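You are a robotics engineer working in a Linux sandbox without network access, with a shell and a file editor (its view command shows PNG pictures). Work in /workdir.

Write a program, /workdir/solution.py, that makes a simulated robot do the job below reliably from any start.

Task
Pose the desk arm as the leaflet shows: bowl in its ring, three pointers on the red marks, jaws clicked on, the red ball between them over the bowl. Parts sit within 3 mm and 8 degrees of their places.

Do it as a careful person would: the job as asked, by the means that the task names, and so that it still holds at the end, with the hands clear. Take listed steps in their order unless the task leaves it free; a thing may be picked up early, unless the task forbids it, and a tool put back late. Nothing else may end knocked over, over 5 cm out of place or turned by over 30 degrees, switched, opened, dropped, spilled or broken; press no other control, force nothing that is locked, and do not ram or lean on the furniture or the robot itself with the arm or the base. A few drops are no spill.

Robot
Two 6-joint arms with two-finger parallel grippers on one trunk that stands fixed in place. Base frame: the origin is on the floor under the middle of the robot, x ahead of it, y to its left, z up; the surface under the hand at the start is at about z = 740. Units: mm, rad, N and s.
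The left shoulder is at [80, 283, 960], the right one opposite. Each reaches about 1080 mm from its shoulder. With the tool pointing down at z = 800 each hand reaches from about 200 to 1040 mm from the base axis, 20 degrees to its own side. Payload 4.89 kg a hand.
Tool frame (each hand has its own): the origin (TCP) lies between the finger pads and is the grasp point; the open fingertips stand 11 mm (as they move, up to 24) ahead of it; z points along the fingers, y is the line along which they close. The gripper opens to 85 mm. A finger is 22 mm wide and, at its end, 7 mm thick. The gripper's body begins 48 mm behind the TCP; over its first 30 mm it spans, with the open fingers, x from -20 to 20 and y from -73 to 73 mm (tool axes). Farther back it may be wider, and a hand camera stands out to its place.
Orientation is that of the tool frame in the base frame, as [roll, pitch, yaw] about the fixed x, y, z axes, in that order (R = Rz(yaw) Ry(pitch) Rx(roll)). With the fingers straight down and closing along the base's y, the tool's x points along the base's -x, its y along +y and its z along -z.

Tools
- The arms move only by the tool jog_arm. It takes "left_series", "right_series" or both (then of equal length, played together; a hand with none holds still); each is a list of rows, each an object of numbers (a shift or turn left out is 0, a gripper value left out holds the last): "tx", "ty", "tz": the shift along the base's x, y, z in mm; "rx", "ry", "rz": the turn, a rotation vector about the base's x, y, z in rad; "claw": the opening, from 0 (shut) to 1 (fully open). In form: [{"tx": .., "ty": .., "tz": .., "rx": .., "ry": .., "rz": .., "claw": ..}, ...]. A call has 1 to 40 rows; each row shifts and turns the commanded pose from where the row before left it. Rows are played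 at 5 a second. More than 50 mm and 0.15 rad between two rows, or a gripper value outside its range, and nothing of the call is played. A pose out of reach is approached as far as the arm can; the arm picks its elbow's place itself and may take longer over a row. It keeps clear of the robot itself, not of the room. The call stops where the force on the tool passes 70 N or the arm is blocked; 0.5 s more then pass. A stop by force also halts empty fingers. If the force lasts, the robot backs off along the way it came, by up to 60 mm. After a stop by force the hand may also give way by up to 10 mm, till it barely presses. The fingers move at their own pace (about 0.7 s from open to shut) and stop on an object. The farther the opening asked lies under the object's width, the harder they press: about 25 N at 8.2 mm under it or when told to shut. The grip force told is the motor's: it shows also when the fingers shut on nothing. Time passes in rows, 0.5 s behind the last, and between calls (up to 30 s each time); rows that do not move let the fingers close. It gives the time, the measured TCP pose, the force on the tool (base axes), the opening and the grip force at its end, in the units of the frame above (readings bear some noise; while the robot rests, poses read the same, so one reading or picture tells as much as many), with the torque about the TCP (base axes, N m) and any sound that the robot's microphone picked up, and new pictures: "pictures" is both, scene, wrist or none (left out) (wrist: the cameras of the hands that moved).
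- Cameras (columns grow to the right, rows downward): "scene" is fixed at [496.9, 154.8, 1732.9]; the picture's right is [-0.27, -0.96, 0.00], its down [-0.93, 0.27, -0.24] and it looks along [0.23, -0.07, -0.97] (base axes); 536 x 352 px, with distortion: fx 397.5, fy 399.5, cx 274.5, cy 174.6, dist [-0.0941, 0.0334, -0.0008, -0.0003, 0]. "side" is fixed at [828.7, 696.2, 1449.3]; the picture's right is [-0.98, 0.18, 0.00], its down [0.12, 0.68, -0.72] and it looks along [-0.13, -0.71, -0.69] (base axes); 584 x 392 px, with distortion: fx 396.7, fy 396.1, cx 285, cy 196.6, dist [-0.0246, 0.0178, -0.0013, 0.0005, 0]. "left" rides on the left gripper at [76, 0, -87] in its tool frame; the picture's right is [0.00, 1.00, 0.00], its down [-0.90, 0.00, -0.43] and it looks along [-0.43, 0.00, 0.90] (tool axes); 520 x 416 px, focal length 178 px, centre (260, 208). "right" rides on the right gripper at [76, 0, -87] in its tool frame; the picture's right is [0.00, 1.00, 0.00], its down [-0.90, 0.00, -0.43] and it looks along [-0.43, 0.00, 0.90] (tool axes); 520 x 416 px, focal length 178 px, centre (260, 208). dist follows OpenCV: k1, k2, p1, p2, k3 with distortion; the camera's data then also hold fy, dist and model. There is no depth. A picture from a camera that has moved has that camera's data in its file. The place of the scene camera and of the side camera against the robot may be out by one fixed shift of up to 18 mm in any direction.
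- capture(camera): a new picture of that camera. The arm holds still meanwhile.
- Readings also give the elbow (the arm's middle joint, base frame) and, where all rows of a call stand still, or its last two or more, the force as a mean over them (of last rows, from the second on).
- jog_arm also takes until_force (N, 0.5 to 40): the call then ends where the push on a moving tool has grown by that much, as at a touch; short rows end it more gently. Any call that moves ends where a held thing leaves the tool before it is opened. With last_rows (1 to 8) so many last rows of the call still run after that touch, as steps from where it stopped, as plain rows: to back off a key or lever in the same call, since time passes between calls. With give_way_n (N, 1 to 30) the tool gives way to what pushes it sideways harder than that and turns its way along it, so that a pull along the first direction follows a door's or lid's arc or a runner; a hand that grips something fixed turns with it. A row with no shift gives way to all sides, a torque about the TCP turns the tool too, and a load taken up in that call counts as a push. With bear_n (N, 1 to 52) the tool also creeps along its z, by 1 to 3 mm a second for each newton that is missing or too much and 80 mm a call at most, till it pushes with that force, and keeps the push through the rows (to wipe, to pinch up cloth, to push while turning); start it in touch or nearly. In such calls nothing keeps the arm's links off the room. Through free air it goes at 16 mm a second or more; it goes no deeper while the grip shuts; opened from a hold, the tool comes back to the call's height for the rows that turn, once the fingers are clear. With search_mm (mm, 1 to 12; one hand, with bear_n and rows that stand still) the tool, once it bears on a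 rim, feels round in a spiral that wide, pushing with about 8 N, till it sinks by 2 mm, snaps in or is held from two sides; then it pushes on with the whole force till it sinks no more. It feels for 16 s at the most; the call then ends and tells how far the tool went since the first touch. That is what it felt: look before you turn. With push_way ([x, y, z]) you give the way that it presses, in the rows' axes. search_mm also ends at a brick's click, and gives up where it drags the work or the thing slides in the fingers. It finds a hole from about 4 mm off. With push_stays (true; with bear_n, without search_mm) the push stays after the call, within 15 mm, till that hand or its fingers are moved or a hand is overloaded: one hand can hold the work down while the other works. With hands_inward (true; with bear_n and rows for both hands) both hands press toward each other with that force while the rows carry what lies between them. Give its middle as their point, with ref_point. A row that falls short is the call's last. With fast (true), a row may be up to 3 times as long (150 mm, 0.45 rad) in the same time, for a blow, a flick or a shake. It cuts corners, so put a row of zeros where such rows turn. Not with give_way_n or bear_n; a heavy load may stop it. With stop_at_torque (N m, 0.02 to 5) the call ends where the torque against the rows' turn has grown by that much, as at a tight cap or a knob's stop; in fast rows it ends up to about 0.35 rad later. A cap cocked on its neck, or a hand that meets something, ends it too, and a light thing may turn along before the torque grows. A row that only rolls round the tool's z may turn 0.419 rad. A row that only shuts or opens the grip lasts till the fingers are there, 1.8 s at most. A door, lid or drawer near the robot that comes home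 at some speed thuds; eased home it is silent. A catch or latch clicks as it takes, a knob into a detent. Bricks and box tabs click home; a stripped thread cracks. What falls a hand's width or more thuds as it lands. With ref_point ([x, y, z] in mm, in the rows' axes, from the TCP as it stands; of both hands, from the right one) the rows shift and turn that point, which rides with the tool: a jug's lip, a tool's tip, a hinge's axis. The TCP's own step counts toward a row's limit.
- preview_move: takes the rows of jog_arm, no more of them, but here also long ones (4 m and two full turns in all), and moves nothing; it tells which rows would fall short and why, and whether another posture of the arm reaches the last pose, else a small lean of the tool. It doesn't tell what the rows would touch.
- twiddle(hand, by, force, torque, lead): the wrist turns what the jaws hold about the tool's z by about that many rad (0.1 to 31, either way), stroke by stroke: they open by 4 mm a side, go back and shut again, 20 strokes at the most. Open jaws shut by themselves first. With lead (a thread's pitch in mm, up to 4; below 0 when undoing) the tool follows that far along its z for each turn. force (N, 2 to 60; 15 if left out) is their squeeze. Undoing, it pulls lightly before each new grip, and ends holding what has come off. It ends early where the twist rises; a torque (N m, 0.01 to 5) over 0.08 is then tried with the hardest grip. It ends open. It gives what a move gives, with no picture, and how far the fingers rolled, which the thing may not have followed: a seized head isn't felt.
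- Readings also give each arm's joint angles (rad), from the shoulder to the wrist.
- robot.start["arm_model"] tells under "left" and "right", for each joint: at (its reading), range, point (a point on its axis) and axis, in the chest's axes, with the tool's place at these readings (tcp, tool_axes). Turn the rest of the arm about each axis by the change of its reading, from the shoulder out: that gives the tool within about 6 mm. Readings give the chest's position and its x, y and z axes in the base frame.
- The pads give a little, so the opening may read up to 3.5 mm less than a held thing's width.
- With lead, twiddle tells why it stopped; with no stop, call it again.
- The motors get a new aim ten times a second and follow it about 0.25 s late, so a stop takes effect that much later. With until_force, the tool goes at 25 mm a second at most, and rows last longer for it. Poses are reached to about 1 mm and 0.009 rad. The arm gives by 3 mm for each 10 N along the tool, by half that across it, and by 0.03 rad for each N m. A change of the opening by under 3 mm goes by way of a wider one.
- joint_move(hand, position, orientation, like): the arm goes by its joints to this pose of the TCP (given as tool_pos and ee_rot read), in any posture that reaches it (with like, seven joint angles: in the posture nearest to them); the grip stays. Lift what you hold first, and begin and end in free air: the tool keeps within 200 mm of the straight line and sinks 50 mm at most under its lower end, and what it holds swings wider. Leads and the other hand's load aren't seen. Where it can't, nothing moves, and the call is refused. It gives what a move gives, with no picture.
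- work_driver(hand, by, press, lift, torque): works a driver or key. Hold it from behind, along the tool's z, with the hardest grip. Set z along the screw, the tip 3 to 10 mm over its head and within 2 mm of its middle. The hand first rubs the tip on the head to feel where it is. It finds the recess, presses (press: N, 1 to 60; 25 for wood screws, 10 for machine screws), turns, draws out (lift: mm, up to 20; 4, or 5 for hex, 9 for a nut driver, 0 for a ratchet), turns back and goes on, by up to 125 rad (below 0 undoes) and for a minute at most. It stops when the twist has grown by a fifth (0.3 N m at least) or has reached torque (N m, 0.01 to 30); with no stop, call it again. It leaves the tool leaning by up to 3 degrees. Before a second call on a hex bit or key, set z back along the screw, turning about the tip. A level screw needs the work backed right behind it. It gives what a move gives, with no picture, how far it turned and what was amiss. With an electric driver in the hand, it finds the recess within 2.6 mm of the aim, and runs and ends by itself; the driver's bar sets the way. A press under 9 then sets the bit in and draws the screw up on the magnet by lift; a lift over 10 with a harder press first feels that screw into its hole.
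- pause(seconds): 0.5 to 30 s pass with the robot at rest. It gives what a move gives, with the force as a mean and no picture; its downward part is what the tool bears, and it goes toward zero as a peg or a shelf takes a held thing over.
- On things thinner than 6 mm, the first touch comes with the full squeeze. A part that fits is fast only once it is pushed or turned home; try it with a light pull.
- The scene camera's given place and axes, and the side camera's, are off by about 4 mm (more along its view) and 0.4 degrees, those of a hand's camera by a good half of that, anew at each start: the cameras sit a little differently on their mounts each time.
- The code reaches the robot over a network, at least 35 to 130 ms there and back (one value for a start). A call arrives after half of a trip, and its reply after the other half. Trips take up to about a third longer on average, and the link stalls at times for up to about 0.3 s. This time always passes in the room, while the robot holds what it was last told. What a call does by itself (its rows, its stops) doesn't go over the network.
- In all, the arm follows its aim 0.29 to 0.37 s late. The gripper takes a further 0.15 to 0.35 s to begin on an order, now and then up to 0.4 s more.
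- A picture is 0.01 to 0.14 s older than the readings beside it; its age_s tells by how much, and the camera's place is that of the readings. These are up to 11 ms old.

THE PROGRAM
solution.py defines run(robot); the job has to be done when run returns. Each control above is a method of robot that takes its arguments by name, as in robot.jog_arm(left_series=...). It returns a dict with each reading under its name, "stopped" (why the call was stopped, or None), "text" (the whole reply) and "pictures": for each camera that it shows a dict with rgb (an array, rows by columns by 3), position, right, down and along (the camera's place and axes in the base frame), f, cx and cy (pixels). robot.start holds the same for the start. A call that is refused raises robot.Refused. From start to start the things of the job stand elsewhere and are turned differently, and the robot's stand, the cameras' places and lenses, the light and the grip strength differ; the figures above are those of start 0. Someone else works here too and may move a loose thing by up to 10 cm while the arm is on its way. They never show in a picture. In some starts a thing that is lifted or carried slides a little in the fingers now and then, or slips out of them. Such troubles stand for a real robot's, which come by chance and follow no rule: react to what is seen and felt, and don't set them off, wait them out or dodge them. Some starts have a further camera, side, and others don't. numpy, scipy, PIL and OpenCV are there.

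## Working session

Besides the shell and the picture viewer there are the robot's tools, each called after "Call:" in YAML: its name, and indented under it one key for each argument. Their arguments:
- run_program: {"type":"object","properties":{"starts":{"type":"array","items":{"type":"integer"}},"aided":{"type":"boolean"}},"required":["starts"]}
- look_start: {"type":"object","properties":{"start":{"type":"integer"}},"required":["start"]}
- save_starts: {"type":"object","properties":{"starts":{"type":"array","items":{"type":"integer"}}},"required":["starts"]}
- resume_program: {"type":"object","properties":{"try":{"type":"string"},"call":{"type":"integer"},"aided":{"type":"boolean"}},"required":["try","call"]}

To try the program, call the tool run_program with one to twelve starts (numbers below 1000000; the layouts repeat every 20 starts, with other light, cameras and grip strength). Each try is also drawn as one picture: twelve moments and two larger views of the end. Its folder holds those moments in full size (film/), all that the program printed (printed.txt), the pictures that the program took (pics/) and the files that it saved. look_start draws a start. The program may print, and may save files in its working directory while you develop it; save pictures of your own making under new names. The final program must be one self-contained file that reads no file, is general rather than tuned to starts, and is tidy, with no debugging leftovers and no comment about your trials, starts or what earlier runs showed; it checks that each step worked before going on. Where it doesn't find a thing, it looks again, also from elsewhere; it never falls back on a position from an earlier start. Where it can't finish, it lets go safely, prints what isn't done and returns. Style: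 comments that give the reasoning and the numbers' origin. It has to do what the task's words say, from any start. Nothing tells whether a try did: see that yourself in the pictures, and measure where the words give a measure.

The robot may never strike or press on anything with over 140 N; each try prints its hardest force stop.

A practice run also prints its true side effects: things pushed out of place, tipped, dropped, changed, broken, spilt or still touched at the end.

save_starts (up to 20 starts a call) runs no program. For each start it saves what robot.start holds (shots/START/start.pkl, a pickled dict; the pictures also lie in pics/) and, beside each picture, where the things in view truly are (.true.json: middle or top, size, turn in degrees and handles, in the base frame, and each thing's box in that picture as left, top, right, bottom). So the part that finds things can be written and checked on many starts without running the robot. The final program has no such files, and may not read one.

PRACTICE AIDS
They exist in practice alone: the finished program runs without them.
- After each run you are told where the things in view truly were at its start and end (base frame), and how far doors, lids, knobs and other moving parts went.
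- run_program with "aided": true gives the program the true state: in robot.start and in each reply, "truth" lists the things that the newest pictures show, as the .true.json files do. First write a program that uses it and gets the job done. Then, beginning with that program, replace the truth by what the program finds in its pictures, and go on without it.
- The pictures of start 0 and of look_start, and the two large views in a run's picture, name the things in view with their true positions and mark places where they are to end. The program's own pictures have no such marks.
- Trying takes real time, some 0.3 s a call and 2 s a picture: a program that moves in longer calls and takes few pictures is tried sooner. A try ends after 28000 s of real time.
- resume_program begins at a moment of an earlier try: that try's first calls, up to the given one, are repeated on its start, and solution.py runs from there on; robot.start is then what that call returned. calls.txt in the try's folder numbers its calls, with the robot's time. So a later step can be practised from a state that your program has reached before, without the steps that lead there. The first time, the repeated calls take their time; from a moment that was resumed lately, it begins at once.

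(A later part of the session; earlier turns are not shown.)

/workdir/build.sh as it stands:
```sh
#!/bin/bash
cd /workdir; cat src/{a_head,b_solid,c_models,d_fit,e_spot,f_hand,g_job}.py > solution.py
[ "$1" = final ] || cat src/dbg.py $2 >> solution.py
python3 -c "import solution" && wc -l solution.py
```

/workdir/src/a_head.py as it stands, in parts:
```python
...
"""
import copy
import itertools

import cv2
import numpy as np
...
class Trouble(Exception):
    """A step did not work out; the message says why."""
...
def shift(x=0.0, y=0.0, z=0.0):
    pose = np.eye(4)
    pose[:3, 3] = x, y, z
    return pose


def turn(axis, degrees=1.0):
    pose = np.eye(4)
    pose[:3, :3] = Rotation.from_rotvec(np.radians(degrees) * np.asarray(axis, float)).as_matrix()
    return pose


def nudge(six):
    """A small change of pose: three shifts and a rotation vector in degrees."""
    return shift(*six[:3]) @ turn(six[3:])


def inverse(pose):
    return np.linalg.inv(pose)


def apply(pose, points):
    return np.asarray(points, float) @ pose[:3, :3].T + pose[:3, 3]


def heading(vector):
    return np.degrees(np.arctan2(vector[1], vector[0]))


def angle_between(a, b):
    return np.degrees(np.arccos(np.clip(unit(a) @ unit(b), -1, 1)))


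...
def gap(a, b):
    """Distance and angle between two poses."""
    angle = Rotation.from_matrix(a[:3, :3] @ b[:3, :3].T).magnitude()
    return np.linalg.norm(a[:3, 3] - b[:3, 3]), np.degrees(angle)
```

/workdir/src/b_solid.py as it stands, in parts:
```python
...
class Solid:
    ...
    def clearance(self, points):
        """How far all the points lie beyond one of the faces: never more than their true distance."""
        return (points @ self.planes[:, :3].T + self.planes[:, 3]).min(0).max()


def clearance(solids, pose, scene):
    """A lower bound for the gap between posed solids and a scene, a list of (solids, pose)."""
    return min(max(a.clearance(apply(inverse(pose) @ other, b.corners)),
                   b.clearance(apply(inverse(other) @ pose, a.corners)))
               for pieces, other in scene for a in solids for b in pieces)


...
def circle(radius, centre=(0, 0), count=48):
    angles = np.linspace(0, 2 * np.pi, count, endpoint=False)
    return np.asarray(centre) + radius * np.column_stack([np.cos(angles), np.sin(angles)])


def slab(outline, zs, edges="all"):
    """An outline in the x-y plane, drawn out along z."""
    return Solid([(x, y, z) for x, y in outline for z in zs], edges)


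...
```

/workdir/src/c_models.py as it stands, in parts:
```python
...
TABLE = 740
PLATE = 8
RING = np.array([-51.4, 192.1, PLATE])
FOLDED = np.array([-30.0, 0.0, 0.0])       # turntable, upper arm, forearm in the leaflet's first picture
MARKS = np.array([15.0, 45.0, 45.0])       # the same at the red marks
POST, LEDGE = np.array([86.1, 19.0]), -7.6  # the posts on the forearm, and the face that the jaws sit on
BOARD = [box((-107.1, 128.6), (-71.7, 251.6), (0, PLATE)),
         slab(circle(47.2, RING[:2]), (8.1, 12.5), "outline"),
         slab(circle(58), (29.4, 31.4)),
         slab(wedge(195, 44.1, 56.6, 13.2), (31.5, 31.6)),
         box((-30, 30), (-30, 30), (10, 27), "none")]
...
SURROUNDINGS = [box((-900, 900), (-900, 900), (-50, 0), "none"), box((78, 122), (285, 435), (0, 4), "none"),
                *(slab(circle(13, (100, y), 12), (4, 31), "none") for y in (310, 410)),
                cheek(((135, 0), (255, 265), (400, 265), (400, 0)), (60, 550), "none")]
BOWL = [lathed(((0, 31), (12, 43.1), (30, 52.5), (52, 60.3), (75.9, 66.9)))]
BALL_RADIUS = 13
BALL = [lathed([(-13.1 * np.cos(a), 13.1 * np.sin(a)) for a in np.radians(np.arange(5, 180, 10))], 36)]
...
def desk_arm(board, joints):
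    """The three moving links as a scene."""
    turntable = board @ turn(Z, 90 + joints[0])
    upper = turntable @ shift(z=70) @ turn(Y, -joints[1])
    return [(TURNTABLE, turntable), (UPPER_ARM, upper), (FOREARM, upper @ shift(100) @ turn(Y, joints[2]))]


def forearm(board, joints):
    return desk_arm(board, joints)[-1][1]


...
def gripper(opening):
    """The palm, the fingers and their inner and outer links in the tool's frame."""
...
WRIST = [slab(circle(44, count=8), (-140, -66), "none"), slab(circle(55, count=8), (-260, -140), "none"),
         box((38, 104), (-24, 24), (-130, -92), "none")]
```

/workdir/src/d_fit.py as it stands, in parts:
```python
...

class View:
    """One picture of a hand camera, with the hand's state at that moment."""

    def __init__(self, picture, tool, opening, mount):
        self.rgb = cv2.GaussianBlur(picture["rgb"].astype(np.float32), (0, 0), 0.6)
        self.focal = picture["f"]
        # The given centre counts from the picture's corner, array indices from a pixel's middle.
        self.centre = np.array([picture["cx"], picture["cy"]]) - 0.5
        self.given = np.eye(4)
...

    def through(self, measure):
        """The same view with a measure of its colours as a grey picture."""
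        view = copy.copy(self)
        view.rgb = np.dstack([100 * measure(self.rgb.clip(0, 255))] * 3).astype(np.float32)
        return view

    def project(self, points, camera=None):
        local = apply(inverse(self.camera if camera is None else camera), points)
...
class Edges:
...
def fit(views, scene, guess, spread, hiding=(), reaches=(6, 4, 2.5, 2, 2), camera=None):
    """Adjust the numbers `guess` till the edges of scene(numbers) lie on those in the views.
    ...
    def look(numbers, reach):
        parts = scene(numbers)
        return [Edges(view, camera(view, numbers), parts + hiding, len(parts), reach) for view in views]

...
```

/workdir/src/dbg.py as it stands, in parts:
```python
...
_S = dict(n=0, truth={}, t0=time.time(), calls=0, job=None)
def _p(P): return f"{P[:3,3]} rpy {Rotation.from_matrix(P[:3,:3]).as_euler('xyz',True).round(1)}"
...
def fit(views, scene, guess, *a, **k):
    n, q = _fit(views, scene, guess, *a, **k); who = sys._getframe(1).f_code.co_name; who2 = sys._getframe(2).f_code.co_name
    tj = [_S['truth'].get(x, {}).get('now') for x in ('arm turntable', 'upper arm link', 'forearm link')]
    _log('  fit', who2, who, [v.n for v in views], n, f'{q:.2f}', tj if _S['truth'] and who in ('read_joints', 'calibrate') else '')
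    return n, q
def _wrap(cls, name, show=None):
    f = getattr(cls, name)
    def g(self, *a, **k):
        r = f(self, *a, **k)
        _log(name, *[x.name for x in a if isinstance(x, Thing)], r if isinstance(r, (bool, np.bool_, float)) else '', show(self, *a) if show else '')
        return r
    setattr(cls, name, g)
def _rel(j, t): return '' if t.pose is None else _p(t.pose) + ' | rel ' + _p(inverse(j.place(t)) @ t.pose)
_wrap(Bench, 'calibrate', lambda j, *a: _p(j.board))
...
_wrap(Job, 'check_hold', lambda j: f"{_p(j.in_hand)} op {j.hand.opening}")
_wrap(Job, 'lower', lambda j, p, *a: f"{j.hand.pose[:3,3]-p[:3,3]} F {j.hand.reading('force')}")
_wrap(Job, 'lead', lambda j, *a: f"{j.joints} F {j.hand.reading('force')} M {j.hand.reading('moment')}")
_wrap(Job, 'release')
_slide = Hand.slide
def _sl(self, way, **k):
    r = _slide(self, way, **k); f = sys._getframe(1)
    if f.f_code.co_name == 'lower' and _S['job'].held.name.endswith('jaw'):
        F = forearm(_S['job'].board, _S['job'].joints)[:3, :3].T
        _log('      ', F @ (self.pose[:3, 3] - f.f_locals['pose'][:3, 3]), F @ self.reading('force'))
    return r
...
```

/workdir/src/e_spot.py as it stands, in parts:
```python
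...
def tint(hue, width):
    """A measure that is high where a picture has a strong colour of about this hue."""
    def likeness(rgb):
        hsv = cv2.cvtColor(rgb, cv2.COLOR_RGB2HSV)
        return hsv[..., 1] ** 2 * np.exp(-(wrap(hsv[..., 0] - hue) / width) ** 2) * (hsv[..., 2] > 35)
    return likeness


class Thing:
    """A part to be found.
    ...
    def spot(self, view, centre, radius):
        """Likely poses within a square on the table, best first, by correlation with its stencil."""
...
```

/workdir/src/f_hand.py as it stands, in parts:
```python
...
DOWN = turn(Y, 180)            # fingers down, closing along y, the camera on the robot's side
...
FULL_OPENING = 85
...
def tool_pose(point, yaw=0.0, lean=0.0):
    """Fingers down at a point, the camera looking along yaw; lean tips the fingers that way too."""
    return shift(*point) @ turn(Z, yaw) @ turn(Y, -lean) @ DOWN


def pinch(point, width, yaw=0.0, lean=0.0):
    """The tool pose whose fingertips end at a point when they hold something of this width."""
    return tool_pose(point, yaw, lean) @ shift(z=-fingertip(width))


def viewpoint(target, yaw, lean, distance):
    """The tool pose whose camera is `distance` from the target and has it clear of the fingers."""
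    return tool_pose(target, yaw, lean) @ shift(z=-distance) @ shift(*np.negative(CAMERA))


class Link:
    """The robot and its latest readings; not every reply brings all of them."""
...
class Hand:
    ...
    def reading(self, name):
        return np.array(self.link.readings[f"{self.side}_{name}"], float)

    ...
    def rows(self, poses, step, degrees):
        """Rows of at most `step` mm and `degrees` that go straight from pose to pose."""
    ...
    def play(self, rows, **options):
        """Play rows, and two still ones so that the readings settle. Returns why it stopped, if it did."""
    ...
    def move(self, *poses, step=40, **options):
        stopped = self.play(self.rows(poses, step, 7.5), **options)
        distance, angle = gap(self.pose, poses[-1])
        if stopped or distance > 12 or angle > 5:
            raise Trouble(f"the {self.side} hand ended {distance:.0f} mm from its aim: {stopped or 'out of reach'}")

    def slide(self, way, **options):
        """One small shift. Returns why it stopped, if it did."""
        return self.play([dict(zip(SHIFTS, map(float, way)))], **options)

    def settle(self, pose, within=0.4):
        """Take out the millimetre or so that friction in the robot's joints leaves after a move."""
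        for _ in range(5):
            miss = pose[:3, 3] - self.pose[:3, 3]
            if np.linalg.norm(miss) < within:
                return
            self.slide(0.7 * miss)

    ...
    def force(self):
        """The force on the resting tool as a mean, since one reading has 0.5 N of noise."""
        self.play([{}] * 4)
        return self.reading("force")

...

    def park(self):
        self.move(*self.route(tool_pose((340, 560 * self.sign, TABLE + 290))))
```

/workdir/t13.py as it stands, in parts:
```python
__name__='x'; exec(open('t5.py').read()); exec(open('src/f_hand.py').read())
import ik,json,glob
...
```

```bash
cd /workdir; python3 - <<'E'
def sub(f,a,b,c=1):
    s=open(f).read(); assert a in s,(f,a); open(f,'w').write(s.replace(a,b,c))
sub('src/a_head.py','import copy\n','')
sub('src/d_fit.py','''    def through(self, measure):
        """The same view with a measure of its colours as a grey picture."""
        view = copy.copy(self)
        view.rgb = np.dstack([100 * measure(self.rgb.clip(0, 255))] * 3).astype(np.float32)
        return view

''','')
sub('src/d_fit.py','''class View:''','''# A right fit finds 0.8 to 1 of its edge points, a wrong one mostly under 0.6.
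GOOD_FIT, SURE_FIT = 0.68, 0.85
# How many pixels the rounds of a fit search, for a close guess and for a rough one.
NARROW, WIDE = (3, 2, 2), (12, 8, 6, 4, 3, 2, 2)


class View:''')
s=open('src/d_fit.py').read().rstrip('\n')+'''


def best_fit(fits):
    """The best of a lazy series of results with their shares; a sure one ends the series."""
    best = None, 0
    for result, share in fits:
        if share > best[1]:
            best = result, share
        if share > SURE_FIT:
            break
    return best


'''
open('src/d_fit.py','w').write(s)
sub('src/f_hand.py','''    def park(self):
        self.move(*self.route(tool_pose((340, 560 * self.sign, TABLE + 290))))
''','''    def park(self):
        aside = tool_pose((340, 560 * self.sign, TABLE + 290))
        if gap(self.pose, aside)[0] > 20:
            self.move(*self.route(aside))
''')
E
cat > src/g_job.py <<'E'
# ---------------------------------------------------------------- what is known of the bench

# Camera yaw and lean for a close look at a part, in the order of choice.
LOOKS = ((0, 30), (-90, 0), (0, 0), (60, 30), (-90, 30), (90, 0), (-45, 15), (150, 0), (-150, 0))


class Bench:
    """The board, the desk arm and the loose parts, and the ways of looking at them."""

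    def __init__(self, robot):
        self.link = Link(robot)
        self.left, self.right = Hand(self.link, "left"), Hand(self.link, "right")
        self.hand = self.right
        self.joints = FOLDED.copy()
        self.bowl = Thing("bowl", BOWL, tint(225, 20), (1,), 70, pitch=3)
        self.orange = Thing("orange jaw", jaw(-1), tint(22, 12), (1, 0, 1, 0, 0), 16, yaw_step=6)
        self.white = Thing("white jaw", jaw(1), paleness, (1, 0, 1, -0.2, -0.2), 16, yaw_step=6)
        self.ball = Thing("red ball", BALL, tint(355, 12), (1,), 17, rests=[shift(z=BALL_RADIUS)])
        self.riders = []           # the parts that ride on the forearm

    @property
    def board(self):
        return self.hand.board

    def place(self, thing, joints=None):
        """Where a part belongs, as the desk arm stands now or at these joints."""
        if thing is self.bowl:
            return self.board @ shift(*RING)
        ledge = forearm(self.board, self.joints if joints is None else joints) @ shift(POST[0], 0, LEDGE)
        if thing is self.ball:
            # It rests on four peg corners, 6 mm up and 9.4 mm from the middle between them.
            return ledge @ shift(42.1, 0, 6 + np.sqrt(BALL_RADIUS ** 2 - 9.4 ** 2))
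        return ledge @ shift(y=POST[1] if thing is self.orange else -POST[1])

    def parts(self, but=None):
        return [(thing.solids, self.place(thing) if thing in self.riders else thing.pose)
                for thing in (self.bowl, self.orange, self.white, self.ball)
                if thing.pose is not None and thing is not but]

    def scene(self, but=None):
        return [(BOARD, self.board)] + desk_arm(self.board, self.joints) + self.parts(but)

    def clear(self, poses, opening, margin, but=None):
        """Whether the gripper keeps this margin to everything known at all these poses."""
        solids, obstacles = gripper(opening) + WRIST, self.scene(but) + [(SURROUNDINGS, self.board)]
        return all(clearance(solids, pose, obstacles) > margin for pose in poses)

    def look_at(self, target, distance, ways, count):
        """Pictures of a point from the first `count` ways (yaw and lean on the board) that are free."""
        hand, views = self.hand, []
        for yaw, lean in ways:
            pose = viewpoint(target, heading(self.board[:, 0]) + yaw, lean, distance)
            descent = [shift(z=z) @ pose for z in (0, 35, 70, 110)]
            if len(views) < count and self.clear(descent, hand.opening, 15) and hand.reaches(*hand.route(pose)):
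                hand.move(*hand.route(pose))
                views.append(hand.look())
        return views

    def overviews(self, y):
        """Pictures of the table from high up, one by one; each shows about 550 by 1100 mm of it."""
        for x, aside, lean in ((610, 0, 8), (520, -120, 0), (760, 100, 20), (640, 250, 8), (640, -250, 8)):
            route = self.hand.route(viewpoint((x, y + aside, TABLE), 0, lean, 480))
            if self.hand.reaches(*route):
                self.hand.move(*route)
                yield self.hand.look()

    def use(self, hand):
        """Work with this hand from now on; the other one waits out of the way."""
        other = self.left if hand is self.right else self.right
        other.park()
        self.hand = hand
        if hand.board is None:
            hand.grip(40)
            known = [] if other.board is None else [other.board]
            if not any(map(self.calibrate, itertools.chain(known, self.board_guesses()))):
                raise Trouble("the board was not found")

    def board_guesses(self):
        stencil = BOARD[:2] + [slab(circle(41, RING[:2]), (12, 13))]
        plate = Thing("board", stencil, paleness, (1, 0.2, 1), PLATE, yaw_step=3, pitch=4)

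        def refine(view, guess):
            numbers, share = fit([view], lambda n: [(BOARD, guess @ shift(*n[:2]) @ turn(Z, n[2]))],
                                 (0, 0, 0), (10, 10, 3), desk_arm(guess, self.joints))
            return guess @ shift(*numbers[:2]) @ turn(Z, numbers[2]), share

        for view in self.overviews(-30):
            board, share = best_fit(refine(view, guess) for guess in plate.spot(view, (700, -50), 480)[:3])
            if share > 0.62:
                yield board

    def calibrate(self, guess):
        """Fit the camera's mount, the board and the joints together. Views from all round part the
        mount's sideways error from the board's place; upright and leaning ones its depth from the height."""
        def scene(numbers):
            board = guess @ shift(*numbers[6:9]) @ turn(Z, numbers[9])
            return [(BOARD, board)] + desk_arm(board, numbers[10:])

        hand, middle, share = self.hand, apply(guess, (10, 90, 40)), 0
        stands = ((250, [(0, 0), (0, 12)]), (190, [(-30, 40), (-10, 35), (10, 30)]),
                  (200, [(-110, 5), (-80, 10), (-60, 20)]), (200, [(110, 5), (80, 10), (60, 20)]),
                  (190, [(45, 35), (20, 35)]))
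        hand.board = guess
        try:
            views = [view for distance, ways in stands for view in self.look_at(middle, distance, ways, 1)]
        finally:
            hand.board = None
        if len(views) >= 3:
            numbers, share = fit(views, scene, np.r_[np.zeros(10), self.joints],
                                 [4] * 3 + [0.5] * 3 + [8, 8, 1, 2] + [3] * 3, self.parts(), WIDE,
                                 lambda view, numbers: view.given @ nudge(numbers[:6]))
        if share > GOOD_FIT:
            hand.mount[:], hand.board, self.joints = numbers[:6], scene(numbers)[0][1], numbers[10:]
        return share > GOOD_FIT

    def read_joints(self, views, but=None):
        """Fit the joints to the views. If the arm is not near where it should be, try farther off."""
        hiding = [(BOARD, self.board)] + self.parts(but)
        offsets = sorted(itertools.product((0, -8, 8), repeat=3), key=np.linalg.norm)
        fits = (fit(views, lambda n: desk_arm(self.board, n), self.joints + offset, [5] * 3, hiding, WIDE)
                for offset in offsets)
        first = next(fits)
        joints, share = first if first[1] > 0.75 else best_fit(itertools.chain([first], fits))
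        if share < 0.6:
            raise Trouble("the desk arm was not made out")
        self.joints = joints

    def measure_joints(self):
        """The shoulder and elbow show best from the dials' side, the turntable from above."""
        middle, across = apply(forearm(self.board, self.joints), (10, 0, 0)), self.joints[0]
        side = [(across + d, lean) for lean in (50, 35) for d in (0, -25, 25)]
        top = [(across + d, lean) for lean in (0, 15) for d in (-90, 0, -45)]
        views = self.look_at(middle, 180, side, 1) + self.look_at(middle, 170, top, 1)
        if len(views) < 2:
            views += self.look_at(middle, 220, side + top, 2 - len(views))
        if not views:
            raise Trouble("there is no way to look at the desk arm")
        self.read_joints(views)

    def fit_thing(self, thing, views, guess, spread, reaches):
        """The pose of a part near a guess, free by `spread` along and about its own axes, and the share."""
        numbers, share = fit(views, lambda n: [(thing.solids, guess @ nudge(n))], np.zeros(6), spread,
                             self.scene(but=thing), reaches)
        return guess @ nudge(numbers), share

    def examine(self, thing, guess):
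        """Two close looks at where a part is thought to be. Sets its pose, and tells whether it is there."""
        thing.pose = guess
        middle = apply(guess, np.vstack([solid.corners for solid in thing.solids]).mean(0))
        views = self.look_at(middle, 240 if thing is self.bowl else 140, LOOKS, 2)
        spread = {self.bowl: (6, 6, 4, 2, 2, 0.01), self.ball: (6, 6, 6) + (0.01,) * 3}.get(thing, (6, 6, 4, 3, 3, 6))
        spotted = (pose for view in views[::-1] for pose in thing.spot(view, middle, 160)[:2])
        starts = itertools.chain([guess], spotted) if len(views) == 2 else ()
        pose, share = best_fit(self.fit_thing(thing, views, start, spread, reaches)
                               for start in starts for reaches in (WIDE[1:], NARROW))
        thing.pose = pose if share > GOOD_FIT else None
        return share > GOOD_FIT

    def find(self, thing):
        """Look where a part was last, then over the whole table."""
        if thing.pose is not None and self.examine(thing, thing.pose):
            return
        centre = apply(self.board, (-60, -100 if thing is self.bowl else 250, 0))
        for view in self.overviews(centre[1]):
            # What seems to lie behind the leaflet's foot is printed on it.
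            guesses = [pose for pose in thing.spot(view, centre, 400) if (inverse(self.board) @ pose)[0, 3] < 260]
            if any(self.examine(thing, guess) for guess in guesses[:2]):
                return
        raise Trouble(f"the {thing.name} was not found")


# ---------------------------------------------------------------- the job

class Job(Bench):
    def __init__(self, robot):
        super().__init__(robot)
        self.held = None           # the part in the fingers
        self.in_hand = np.eye(4)   # its pose in the tool frame
        self.trail = []            # the tool poses by which it has come

    def check_still_there(self, thing):
        """Someone may have moved the part since it was found."""
        pose, share = self.fit_thing(thing, [self.hand.look()], thing.pose, (1, 1, 0.3, 0.1, 0.1, 1), (4, 2, 2))
        if share < 0.55 or gap(pose, thing.pose)[0] > 2.5:
            raise Trouble(f"the {thing.name} is no longer where it was seen")

    def pick(self, thing, grips, opening, width):
        """Take a part with the first of the grips (tool poses on it) that is free and in reach."""
        hand = self.hand
        for grip in grips:
            down = thing.pose @ grip
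            above = down @ shift(z=-45)
            if (self.clear([down, above, shift(z=50) @ above], opening, 0.5, but=thing)
                    and hand.reaches(*hand.route(above), down)):
                break
        else:
            raise Trouble(f"there is no room to take hold of the {thing.name}")
        hand.grip(opening)
        hand.move(*hand.route(above))
        self.check_still_there(thing)
        hand.move(down, step=5, until_force=4)
        self.check_still_there(thing)
        hand.settle(down)
        if abs(hand.grip(0) - width) > 3:
            raise Trouble(f"the fingers shut to {hand.opening:.0f} mm on the {thing.name}")
        self.held, self.in_hand, self.trail = thing, inverse(hand.pose) @ thing.pose, [hand.pose]

    def check_hold(self):
        """Measure how the part sits in the fingers: it may have slid along the pads or swung between them."""
        thing, view = self.held, self.hand.look()
        pads = self.hand.pose @ shift(z=16)
        spread = (4, 1, 4, 4, 8, 3) if thing is self.bowl else (4, 0.5, 4, 0.5, 8, 0.5)
        starts = [(0, 0, 0, 0, swing, 0) for swing in (0, 10, -10, 22, -22)]
        starts += [(x, 0, z, 0, 0, 0) for x, z in ((0, 5), (5, 0), (-5, 0))]

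        def pose(numbers):
            return pads @ nudge(numbers) @ shift(z=-16) @ self.in_hand

        numbers, share = best_fit(fit([view], lambda n: [(thing.solids, pose(n))], start, spread,
                                      self.scene(but=thing), reaches)
                                  for start in starts for reaches in (WIDE[1:], NARROW))
        if share < GOOD_FIT:
            raise Trouble(f"the {thing.name} does not sit right in the fingers")
        thing.pose = pose(numbers)
        self.in_hand = inverse(self.hand.pose) @ thing.pose

    def holding_at(self, pose):
        """The tool pose that puts the held part at this pose."""
        return pose @ inverse(self.in_hand)

    def carry(self, *poses):
        way = [self.holding_at(pose) for pose in poses]
        self.hand.move(*way, step=25)
        self.trail += way

    def lower(self, pose, beyond, force, guided=-np.inf):
        """Take the held part down through a pose in small steps, till a touch or a snap.

        The hand steers over the pose. Below the height `guided` it yields to sideways push instead,
        at the 0.15 mm a newton by which the robot gives; such a push would jam the part on its guide.
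        """
        hand, aim, free, self.link.heard = self.hand, self.holding_at(pose), self.hand.force(), ""
        while (miss := aim[:3, 3] - hand.pose[:3, 3])[2] < beyond and "snap" not in self.link.heard:
            push = hand.reading("force") - free
            if push[2] > force - 1 and hand.force()[2] - free[2] > force:
                break
            aside = 0.4 * miss[:2] if -miss[2] > guided else 0.15 * push[:2]
            if hand.slide([*aside, -np.clip(-miss[2] / 3, 0.7, 1.5)]):
                raise Trouble(f"the {self.held.name} left the fingers")

    def release(self, opening):
        hand = self.hand
        if self.held:
            self.held.pose, self.held = hand.pose @ self.in_hand, None
        hand.grip(opening)
        hand.move(hand.pose @ shift(z=-50), step=10)

    def bowl_placed(self):
        self.use(self.hand)
        self.find(self.bowl)
        return gap(self.bowl.pose, self.place(self.bowl))[0] < 2 and angle_between(self.bowl.pose[:3, 2], Z) < 3

    def move_bowl(self):
        """Pinch the rim, with the fingers along the wall's 15 degree slope, and go round the board's front."""
        self.use(self.right)
        hand, bowl = self.hand, self.bowl
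        bowl.pose = shift(*bowl.pose[:3, 3])
        rim = shift(-63.5, 0, 69) @ turn(Y, -15) @ turn(Z, 90) @ DOWN
        self.pick(bowl, [turn(Z, side) @ rim for side in (0, 30, -30, 60, -60)], 30, 4.5)
        x, y, z = apply(inverse(self.board), bowl.pose[:3, 3])
        near = np.hypot(x - RING[0], y - RING[1]) < 90
        way = [(x, y)] + ([] if near else [(min(x, -140), y), (-140, RING[1])]) + [RING[:2]]
        self.carry(*(shift(*apply(self.board, (x, y, 30))) for x, y in way))
        for height in (10, 3):
            self.check_hold()
            upright = shift(*self.place(bowl)[:3, 3]) @ turn(Z, heading(bowl.pose[:, 0]))
            self.carry(shift(z=height) @ upright)
        hand.settle(self.holding_at(shift(z=height) @ upright))
        self.lower(upright, 4, 3)
        self.release(20)

    def arm_posed(self):
        """The pointers within 0.8 degrees, and the ball's seat within half of the 3 mm allowed."""
        self.use(self.left)
        self.measure_joints()
        return (np.abs(self.joints - MARKS).max() < 0.8
                and gap(self.place(self.ball), self.place(self.ball, MARKS))[0] < 1.8)

    def pose_arm(self):
        """Hold the forearm's block and lead it along the joints' arcs, one joint after the other.

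        Pinched fore and aft, the block can't swing between the pads. With the jaws on there is no room
        for that, but a pinch from the sides does for a small correction.
        """
        hand = self.hand
        stages = [np.where(done, MARKS, self.joints) for done in ((0, 1, 0), (0, 1, 1), (1, 1, 1))]
        grips = [(pinch((54.1, -lean / 4, -5.5 + lean / 5), 35, -90, lean), 42, 35) for lean in (0, 12, 24, 30)]
        grips += [(pinch((52, 0, -5), 52, 0, lean), 62, 52) for lean in (0, 20)]
        for grip, opening, width in grips:
            poses = [forearm(self.board, joints) @ grip for joints in [self.joints] + stages]
            above = poses[0] @ shift(z=-45)
            spare = [pose @ shift(z=d) for pose in poses for d in (-60, 0)]
            if self.clear([above, poses[0]], opening, 0.5) and hand.reaches(*hand.route(above), *spare):
                break
        else:
            raise Trouble("there is no way to take hold of the forearm")
        hand.grip(opening)
        hand.move(*hand.route(above))
        hand.settle(above)
        hand.move(poses[0], step=5, until_force=3)
        hand.settle(poses[0])
        if abs(hand.grip(0) - width) > 3:
            raise Trouble(f"the fingers shut to {hand.opening:.0f} mm on the forearm")
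        for stage, within in zip(stages, (1, 1, 0.35)):
            self.lead(stage, within)
        self.release(opening)

    def lead(self, goal, within):
        """The pads give, so the links lag by a few degrees: look after every 16 and make up for it."""
        hand = self.hand
        for _ in range(9):
            miss = goal - self.joints
            largest = np.abs(miss).max()
            if largest < within:
                return
            hold = inverse(forearm(self.board, self.joints)) @ hand.pose
            shares = np.linspace(0, min(1, 16 / largest), 2 + int(min(largest, 16) / 2))[1:]
            path = self.joints + np.outer(shares, miss)
            hand.move(*(forearm(self.board, joints) @ hold for joints in path), until_force=35)
            self.joints = path[-1]
            self.read_joints([hand.look()])

    def seated(self, thing):
        """Whether a jaw or the ball sits in its place. The desk arm may have given way under it."""
        self.use(self.left)
        if thing in self.riders:
            self.measure_joints()
            self.riders.remove(thing)
            thing.pose = self.place(thing)
        self.find(thing)
        distance, angle = gap(thing.pose, self.place(thing))
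        if distance < 2.2 and (angle < 5 or thing is self.ball):
            self.riders.append(thing)
        return thing in self.riders

    def bring(self, thing, goal):
        """Carry a part low to the bowl's far side, and only there up to the goal and across."""
        beyond = apply(self.board, (*1.55 * RING[:2], 45))
        station = shift(*beyond - goal[:3, 3]) @ goal
        self.carry(shift(z=45) @ thing.pose, station, shift(z=goal[2, 3] - beyond[2]) @ station, goal)

    def mount_jaw(self, jaw):
        """Pinch the hub's sides and push it down its post till it snaps; that takes 2 to 3 N."""
        grips = [pinch((2, 0, 3 + abs(lean) / 5), 18, yaw, lean) for yaw in (180, 0) for lean in (0, 15, -15, 28, -28)]
        self.pick(jaw, (grip for grip in grips if self.clear([self.place(jaw) @ grip], 25, 0.3, but=jaw)), 30, 18)
        self.bring(jaw, shift(z=20) @ self.place(jaw))
        for offset in ((0, 0), (0, 0), (0.8, 0), (-0.8, 0), (0, 0.8), (0, -0.8)):
            self.check_hold()
            seat = self.place(jaw) @ shift(*offset)
            self.carry(shift(z=15) @ seat)
            self.lower(seat, 3, 3.5, guided=8)
            if "snap" in self.link.heard:
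                self.riders.append(jaw)
                return self.release(25)
            self.hand.move(shift(z=18) @ self.hand.pose, step=3)
            jaw.pose = self.hand.pose @ self.in_hand
            self.read_joints([self.hand.look()])
        raise Trouble(f"the {jaw.name} did not click on")

    def lay_ball(self):
        ball = self.ball
        ball.pose = shift(*ball.pose[:3, 3])
        self.pick(ball, [pinch((0, 0, -7), 26, yaw) for yaw in (0, -45, 45, -90, 90)], 38, 26)
        facing = self.place(ball) @ tool_pose((0, 0, 0), -90)

        def over(height):
            return shift(z=height) @ facing @ shift(*-self.in_hand[:3, 3]) @ self.in_hand

        self.bring(ball, over(25))
        self.check_hold()
        self.carry(over(5))
        self.lower(over(0), 0, 1.5)
        self.riders.append(ball)
        self.release(33)

    def let_go(self):
        """Put back what the fingers still hold by the way it came, open them and draw away."""
        hand = self.hand
        if self.held and hand.opening > 1.5 and len(self.trail) > 1:
            if not hand.play(hand.rows(self.trail[:0:-1], 25, 7.5)):
                hand.play(hand.rows(self.trail[:1], 3, 7.5), until_force=3)
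        if self.held:
            self.held.pose, self.held = hand.pose @ self.in_hand, None
        hand.grip(min(FULL_OPENING, hand.opening + 7))
        hand.play(hand.rows([hand.pose @ shift(z=-50)], 10, 7.5))

    def steps(self):
        """Each step's name, check and action. Pressing on the desk arm can shift it, so the pointers
        are checked again after the jaws and after the ball."""
        bowl = "the bowl into its ring", self.bowl_placed, self.move_bowl
        pointers = "the pointers onto the red marks", self.arm_posed, self.pose_arm
        jaws = [(f"the {jaw.name} onto its post", partial(self.seated, jaw), partial(self.mount_jaw, jaw))
                for jaw in (self.orange, self.white)]
        ball = "the red ball onto the pegs", partial(self.seated, self.ball), self.lay_ball
        return [bowl, pointers, *jaws, pointers, ball, pointers, bowl]

    def achieve(self, check, act):
        for _ in range(6):
            try:
                if check():
                    return True
                act()
            except Trouble as trouble:
                print("Trouble:", trouble)
                self.let_go()
        return False


def run(robot):
    job = Job(robot)
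    for name, check, act in job.steps():
        if not job.achieve(check, act):
            print("Not done:", name)
            break
    job.hand.park()
E
python3 - <<'E'
def sub(f,a,b,c=1):
    s=open(f).read(); assert a in s,(f,a); open(f,'w').write(s.replace(a,b,c))
sub('/workdir/src/a_head.py','import itertools\n','import itertools\nfrom functools import partial\n')
f='/workdir/src/dbg.py'
sub(f,"{j.hand.pose[:3,3]-p[:3,3]} F","{j.hand.pose[:3,3]-j.holding_at(p)[:3,3]} F")
sub(f,"f.f_locals['pose']","f.f_locals['aim']")
sub(f,"who = sys._getframe(1).f_code.co_name; who2 = sys._getframe(2).f_code.co_name","who = next(x for x in (sys._getframe(k).f_code.co_name for k in range(1,8)) if x not in ('<genexpr>','best_fit','g','fit_thing')); who2 = ''")
sub(f,"def _rel(j, t): return '' if t.pose is None else _p(t.pose) + ' | rel ' + _p(inverse(j.place(t)) @ t.pose)","""def _tr(t):
    o = next((v for k, v in _S['truth'].items() if k.replace('trial ', '').replace('target ', '') == t.name), None)
    return '' if o is None else f" | true {o.get('centre')} {o.get('yaw')} {o.get('tilt')}"
def _rel(j, t): return ('' if t.pose is None else _p(t.pose) + ' | rel ' + _p(inverse(j.place(t)) @ t.pose)) + _tr(t)""")
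sub(f,"_wrap(Job, 'release')","_wrap(Job, 'release')\n_wrap(Job, 'arm_posed')")
E
./build.sh
```

```text
1074 solution.py
```

Call:
run_program:
  starts: [0,1,2,4,6,10,11,12,13,14,16,19]
  aided: true

```text
start 0: the program ran to its end; ended at 775 s after 419 calls; force stops 0; side effects: none; picture: runs/011_start0/film.png
truly, at the start (base frame, mm): target bowl middle [839.0, -170.0, 778.0], turned 149.0 degrees; red trial ball middle [865.0, 305.0, 758.0], turned 90.0 degrees; orange jaw middle [722.0, 279.0, 748.0], turned 89.0 degrees; white jaw middle [804.0, 280.0, 748.0], turned 107.0 degrees; green trial ball middle [865.0, 355.0, 758.0], turned 90.0 degrees; arm turntable middle [764.0, -55.0, 794.0], turned to -30.0 degrees (shut -60.0, open 75.0); yellow trial ball middle [865.0, 255.0, 758.0], turned 90.0 degrees; green bus lead middle [753.0, 600.0, 743.0]; upper arm link middle [801.0, 9.0, 810.0], turned to -0.0 degrees (shut -5.0, open 100.0); green bus plug middle [854.0, 574.0, 747.0], turned -90.0 degrees; forearm link middle [842.0, 79.0, 809.0], turned to 0.0 degrees (shut -20.0, open 90.0); green bus plug middle [854.0, 626.0, 747.0], turned -90.0 degrees; leaflet middle [1004.0, 229.0, 873.0], turned -87.0 degrees
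truly, at the end (base frame, mm): target bowl middle [714.0, 137.0, 786.0], turned 149.0 degrees; red trial ball middle [713.0, 137.0, 888.0], turned 107.0 degrees; orange jaw middle [701.0, 115.0, 881.0], turned 136.0 degrees; white jaw middle [735.0, 123.0, 881.0], turned 135.0 degrees
truly, parts that move: arm turntable turns from -60 (shut) to 75 (open) degrees: -30 at the start, -30.1 to 15.6 on the way, 15.1 at the end; upper arm link turns from -5 (shut) to 100 (open) degrees: -0 at the start, -0 to 45.8 on the way, 44.9 at the end; forearm link turns from -20 (shut) to 90 (open) degrees: 0 at the start, -1.9 to 46.3 on the way, 45.3 at the end
t  fit [97] [14.98 44.64 44.6 ] 0.71 
[402 t718]   fit  fit [97] [14.95 44.54 53.99] 0.62 
[402 t718]   fit  fit [97] [16.08 31.78 38.7 ] 0.36 
[402 t718]   fit  fit [97] [20.02 52.49 41.06] 0.29 
[402 t718]   fit  fit [97] [11.89 32.93 40.24] 0.40 
[402 t718]   fit  fit [97] [13.82 31.83 54.39] 0.36 
[402 t718]   fit  fit [97] [11.65 53.95 39.87] 0.23 
[402 t718]   fit  fit [97] [10.75 53.7  52.34] 0.26 
[402 t718]   fit  fit [97] [14.93 44.4  44.38] 0.72 
[402 t718]   fit  fit [97] [20.8  33.22 56.81] 0.27 
[402 t718]   fit  fit [97] [20.12 54.3  40.73] 0.29 
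[402 t718]   fit  fit [97] [19.54 53.46 52.5 ] 0.31 
[404 t733]   fit  fit [98] [15.19 44.73 44.92] 0.74 
[404 t733]   fit  fit [98] [15.19 44.72 44.92] 0.74 
[404 t733]   fit  fit [98] [15.19 44.73 44.94] 0.74 
[404 t733]   fit  fit [98] [16.66 38.5  44.06] 0.40 
[404 t733]   fit  fit [98] [15.38 52.83 42.5 ] 0.30 
[404 t733]   fit  fit [98] [13.55 44.9  45.01] 0.40 
[404 t733]   fit  fit [98] [15.27 44.72 44.9 ] 0.74 
[404 t733]   fit  fit [98] [15.19 44.72 44.92] 0.74 
[404 t733]   fit  fit [98] [15.21 44.71 60.12] 0.64 
[404 t733]   fit  fit [98] [14.05 53.87 41.65] 0.27 
[404 t733]   fit  fit [98] [15.03 52.61 52.6 ] 0.35 
[404 t733]   fit  fit [98] [11.65 45.4  45.39] 0.33 
[404 t733]   fit  fit [98] [12.79 45.02 54.59] 0.36 
[404 t733]   fit  fit [98] [10.19 39.44 45.68] 0.24 
[404 t733]   fit  fit [98] [ 7.88 53.39 41.11] 0.17 
[404 t733]   fit  fit [98] [16.81 44.76 44.83] 0.47 
[404 t733]   fit  fit [98] [15.19 44.73 44.94] 0.74 
[404 t733]   fit  fit [98] [17.13 32.94 40.33] 0.32 
[404 t733]   fit  fit [98] [19.97 53.67 41.12] 0.29 
[404 t733]   fit  fit [98] [12.15 33.17 40.65] 0.41 
[404 t733]   fit  fit [98] [11.82 32.91 55.91] 0.40 
[404 t733]   fit  fit [98] [ 7.85 53.73 40.97] 0.16 
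[404 t733]   fit  fit [98] [10.98 53.87 52.91] 0.27 
[404 t733]   fit  fit [98] [15.95 41.28 44.33] 0.43 
[404 t733]   fit  fit [98] [17.1  32.94 56.01] 0.30 
[404 t733]   fit  fit [98] [20.01 53.63 40.03] 0.30 
[404 t733]   fit  fit [98] [19.97 53.64 52.88] 0.31 
[404 t733] lead  [15.19 44.73 44.94] F [-2.   2.9  1.4] M [ 0.    0.46 -0.09]
[406 t748] release  
[412 t759]   fit  fit [99, 100] [14.98 45.15 45.76] 0.83 
[412 t759] arm_posed True 
[418 t770]   fit  fit [101, 102] [-0.57 -0.41 -1.81  0.57  1.3   0.  ] 0.96 
[418 t770] examine bowl True [713.84 137.64 747.1 ] rpy [0.4 1.1 0.1] | rel [ 0.07  0.38 -0.91] rpy [0.4 1.1 0.1] | true [714.0, 137.0, 786.0] 149.0 0
real 661 cpu 150 pics 103 calls 419

start 1: the program ran to its end; ended at 601 s after 411 calls; force stops 0; side effects: none; picture: runs/011_start1/film.png
truly, at the start (base frame, mm): target bowl middle [812.0, -354.0, 778.0], turned 159.0 degrees; red trial ball middle [915.0, 205.0, 758.0], turned 90.0 degrees; orange jaw middle [722.0, 201.0, 748.0], turned 109.0 degrees; white jaw middle [846.0, 198.0, 748.0], turned 137.0 degrees; arm turntable middle [814.0, -155.0, 794.0], turned to -30.0 degrees (shut -60.0, open 75.0); upper arm link middle [851.0, -91.0, 810.0], turned to -0.0 degrees (shut -5.0, open 100.0); forearm link middle [892.0, -21.0, 809.0], turned to 0.0 degrees (shut -20.0, open 90.0); green bus lead middle [803.0, 500.0, 743.0]; green trial ball middle [915.0, 255.0, 758.0], turned 90.0 degrees; green bus plug middle [904.0, 474.0, 747.0], turned -90.0 degrees; yellow trial ball middle [915.0, 155.0, 758.0], turned 90.0 degrees
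truly, at the end (base frame, mm): target bowl middle [764.0, 38.0, 786.0], turned 159.0 degrees; red trial ball middle [763.0, 37.0, 889.0], turned 103.0 degrees; orange jaw middle [751.0, 15.0, 881.0], turned 135.0 degrees; white jaw middle [785.0, 23.0, 881.0], turned 135.0 degrees
truly, parts that move: arm turntable turns from -60 (shut) to 75 (open) degrees: -30 at the start, -30.6 to 15.3 on the way, 15.1 at the end; upper arm link turns from -5 (shut) to 100 (open) degrees: -0 at the start, -0 to 45.4 on the way, 44.8 at the end; forearm link turns from -20 (shut) to 90 (open) degrees: 0 at the start, -1.4 to 46 on the way, 44.8 at the end
0 1
Trouble: the left hand ended 144 mm from its aim: out of reach
[286 t405]   fit  fit [62, 63] [14.65 45.19 45.89] 0.89 
[286 t405] arm_posed False 
[301 t432] lead  [14.65 45.19 45.89] F [1.6 0.2 0.4] M [-0.09  0.48  0.05]
[301 t432] lead  [14.65 45.19 45.89] F [1.6 0.2 0.4] M [-0.09  0.48  0.05]
[303 t433]   fit  fit [64] [15.23 45.22 46.21] 0.79 
[305 t435]   fit  fit [65] [14.92 45.16 45.71] 0.79 
[307 t437]   fit  fit [66] [14.96 45.2  45.15] 0.81 
[307 t437] lead  [14.96 45.2  45.15] F [ 1.1 -3.  -0.6] M [-0.07 -0.1  -0.05]
[309 t442] release  
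[318 t453]   fit  fit [67, 68] [14.88 44.94 45.16] 0.90 
[318 t453] arm_posed True 
[327 t467]   fit  fit [70, 71] [ 0.41  0.12  4.47  0.   -0.    0.  ] 1.00 
[327 t467] examine red ball True [914.11 205.32 757.47] rpy [ 0. -0.  0.] | rel [ 123.73 -189.1  -128.97] rpy [   0.2    0.1 -104.9] | true [915.0, 205.0, 758.0] 90.0 0
[331 t476]   fit  fit [72] [ 0.27  0.23  0.04  0.   -0.    0.  ] 1.00 
[333 t478]   fit  fit [73] [-0.17 -0.07 -0.02  0.    0.   -0.01] 1.00 
[339 t487] pick red ball  [ 0.32 -0.06 16.93] rpy [-179.9   -0.1  179.8] op 26.2
[341 t492]   fit  fit [74] [ 0.15  0.38  0.38 -0.01 -0.35  0.  ] 1.00 
[341 t492] check_hold  [ 0.47  0.32 17.31] rpy [-179.9    0.2  179.8] op 26.2
[352 t509] lower  [-0.25  0.08 -1.13] F [ 0.2 -0.1  0.3]
[354 t513] release  
[363 t522]   fit  fit [75, 76] [14.86 44.6  45.7 ] 0.89 
[369 t532]   fit  fit [77, 78] [ 0.33  1.57  4.36  0.    0.   -0.  ] 0.58 
[369 t532]   fit  fit [77, 78] [ 0.08 -0.53  1.51  0.   -0.   -0.  ] 0.93 
[369 t532] examine red ball True [763.55  38.29 886.06] rpy [  0.    1.1 104.9] | rel [ 0.08 -0.53  1.51] rpy [ 0. -0. -0.] | true [764.0, 38.0, 886.0] 105.0 0
[378 t544]   fit  fit [79, 80] [14.79 44.73 45.93] 0.89 
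[378 t544] arm_posed False 
[389 t567] lead  [14.79 44.73 45.93] F [-0.1 -1.3  0.4] M [ 0.14 -1.04  0.24]
[389 t567] lead  [14.79 44.73 45.93] F [-0.1 -1.3  0.4] M [ 0.14 -1.04  0.24]
[391 t568]   fit  fit [81] [15.14 44.78 45.81] 0.75 
[393 t570]   fit  fit [82] [15.2  45.08 45.25] 0.80 
[393 t570] lead  [15.2  45.08 45.25] F [-0.9 -1.7 -3. ] M [ 0.1  -0.96  0.12]
[395 t574] release  
[404 t586]   fit  fit [83, 84] [15.09 44.9  44.83] 0.90 
[404 t586] arm_posed True 
[410 t596]   fit  fit [85, 86] [-1.83  0.44 -1.44 -0.37  0.88 -0.  ] 0.95 
[410 t596] examine bowl True [762.66  38.1  747.28] rpy [ 0.1  1.  -0.9] | rel [-0.18  0.79 -0.13] rpy [ 0.1  1.  -0.9] | true [764.0, 38.0, 786.0] 159.0 0
real 452 cpu 46 pics 87 calls 411

start 2: the program ran to its end; ended at 742 s after 469 calls; force stops 0; side effects: none; picture: runs/011_start2/film.png
truly, at the start (base frame, mm): target bowl middle [745.0, -269.0, 778.0], turned 94.0 degrees; red trial ball middle [915.0, 305.0, 758.0], turned 90.0 degrees; orange jaw middle [637.0, 216.0, 748.0], turned 111.0 degrees; white jaw middle [837.0, 308.0, 748.0], turned 104.0 degrees; arm turntable middle [814.0, -55.0, 794.0], turned to -30.0 degrees (shut -60.0, open 75.0); upper arm link middle [851.0, 9.0, 810.0], turned to -0.0 degrees (shut -5.0, open 100.0)
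truly, at the end (base frame, mm): target bowl middle [765.0, 137.0, 786.0], turned 91.0 degrees; red trial ball middle [764.0, 138.0, 888.0], turned 105.0 degrees; orange jaw middle [752.0, 115.0, 881.0], turned 135.0 degrees; white jaw middle [786.0, 123.0, 881.0], turned 134.0 degrees
truly, parts that move: arm turntable turns from -60 (shut) to 75 (open) degrees: -30 at the start, -30.3 to 16 on the way, 14.8 at the end; upper arm link turns from -5 (shut) to 100 (open) degrees: -0 at the start, -0 to 45.6 on the way, 44.8 at the end; forearm link turns from -20 (shut) to 90 (open) degrees: 0 at the start, -1.6 to 45.8 on the way, 45.1 at the end
36] 0.85 
[356 t541]   fit  fit [73, 74] [ 0.06 -0.04  0.32 -0.69 -0.19 -0.34] 0.96 
[356 t541] examine white jaw True [791.92 102.48 870.88] rpy [ -0.7   0.9 104.8] | rel [ 0.06 -0.04  0.32] rpy [-0.7 -0.2 -0.3] | true [785.0, 124.0, 879.0] 135.0 1
[362 t551]   fit  fit [75, 76] [15.22 44.47 45.54] 0.85 
[362 t551] arm_posed False 
[373 t573] lead  [15.22 44.47 45.54] F [-2.   0.5  0.1] M [ 0.25 -1.14 -0.06]
[373 t573] lead  [15.22 44.47 45.54] F [-2.   0.5  0.1] M [ 0.25 -1.14 -0.06]
[375 t574]   fit  fit [77] [15.25 43.92 44.98] 0.79 
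[377 t576]   fit  fit [78] [14.84 45.04 44.96] 0.80 
[377 t576] lead  [14.84 45.04 44.96] F [-2.2  2.8 -2.4] M [ 0.    0.13 -0.17]
[379 t582] release  
[385 t593]   fit  fit [79, 80] [14.82 45.42 44.94] 0.84 
[385 t593] arm_posed False 
[400 t620] lead  [14.82 45.42 44.94] F [1.6 0.8 0.9] M [-0.25  0.67  0.01]
[400 t620] lead  [14.82 45.42 44.94] F [1.6 0.8 0.9] M [-0.25  0.67  0.01]
[402 t621]   fit  fit [81] [14.78 44.91 44.94] 0.80 
[402 t621] lead  [14.78 44.91 44.94] F [ 2.2 -2.1  0.5] M [0.08 0.37 0.  ]
[404 t626] release  
[410 t637]   fit  fit [82, 83] [14.76 44.93 44.84] 0.83 
[410 t637] arm_posed True 
[419 t652]   fit  fit [85, 86] [ 0.14  0.06  4.97  0.    0.   -0.  ] 1.00 
[419 t652] examine red ball True [914.76 305.52 757.97] rpy [ 0.  0. -0.] | rel [ 123.91 -187.97 -130.39] rpy [  -0.1   -0.  -104.7] | true [915.0, 305.0, 758.0] 90.0 0
[423 t660]   fit  fit [87] [ 0.57 -0.07  0.07 -0.    0.    0.  ] 1.00 
[425 t663]   fit  fit [88] [-0.31  0.14 -0.04 -0.   -0.   -0.  ] 0.94 
[431 t672] pick red ball  [-0.16  0.14 17.33] rpy [-179.9   -0.  -180. ] op 26.2
[433 t677]   fit  fit [89] [ 0.09  0.27  0.7  -0.01  0.65 -0.  ] 1.00 
[433 t677] check_hold  [-0.06  0.42 18.03] rpy [-179.9   -0.7 -180. ] op 26.2
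[442 t691] lower  [-0.48  0.38 -0.11] F [ 0.2 -0.1  1.1]
[444 t695] release  
[450 t704]   fit  fit [90, 91] [14.75 44.86 45.12] 0.84 
[456 t714]   fit  fit [92, 93] [-0.2  -0.15  1.24  0.   -0.   -0.  ] 0.89 
[456 t714] examine red ball True [764.51 137.84 888.57] rpy [  0.    0.3 104.7] | rel [-0.2  -0.15  1.24] rpy [ 0. -0. -0.] | true [764.0, 138.0, 888.0] 105.0 2
[462 t726]   fit  fit [94, 95] [14.75 44.96 45.24] 0.82 
[462 t726] arm_posed True 
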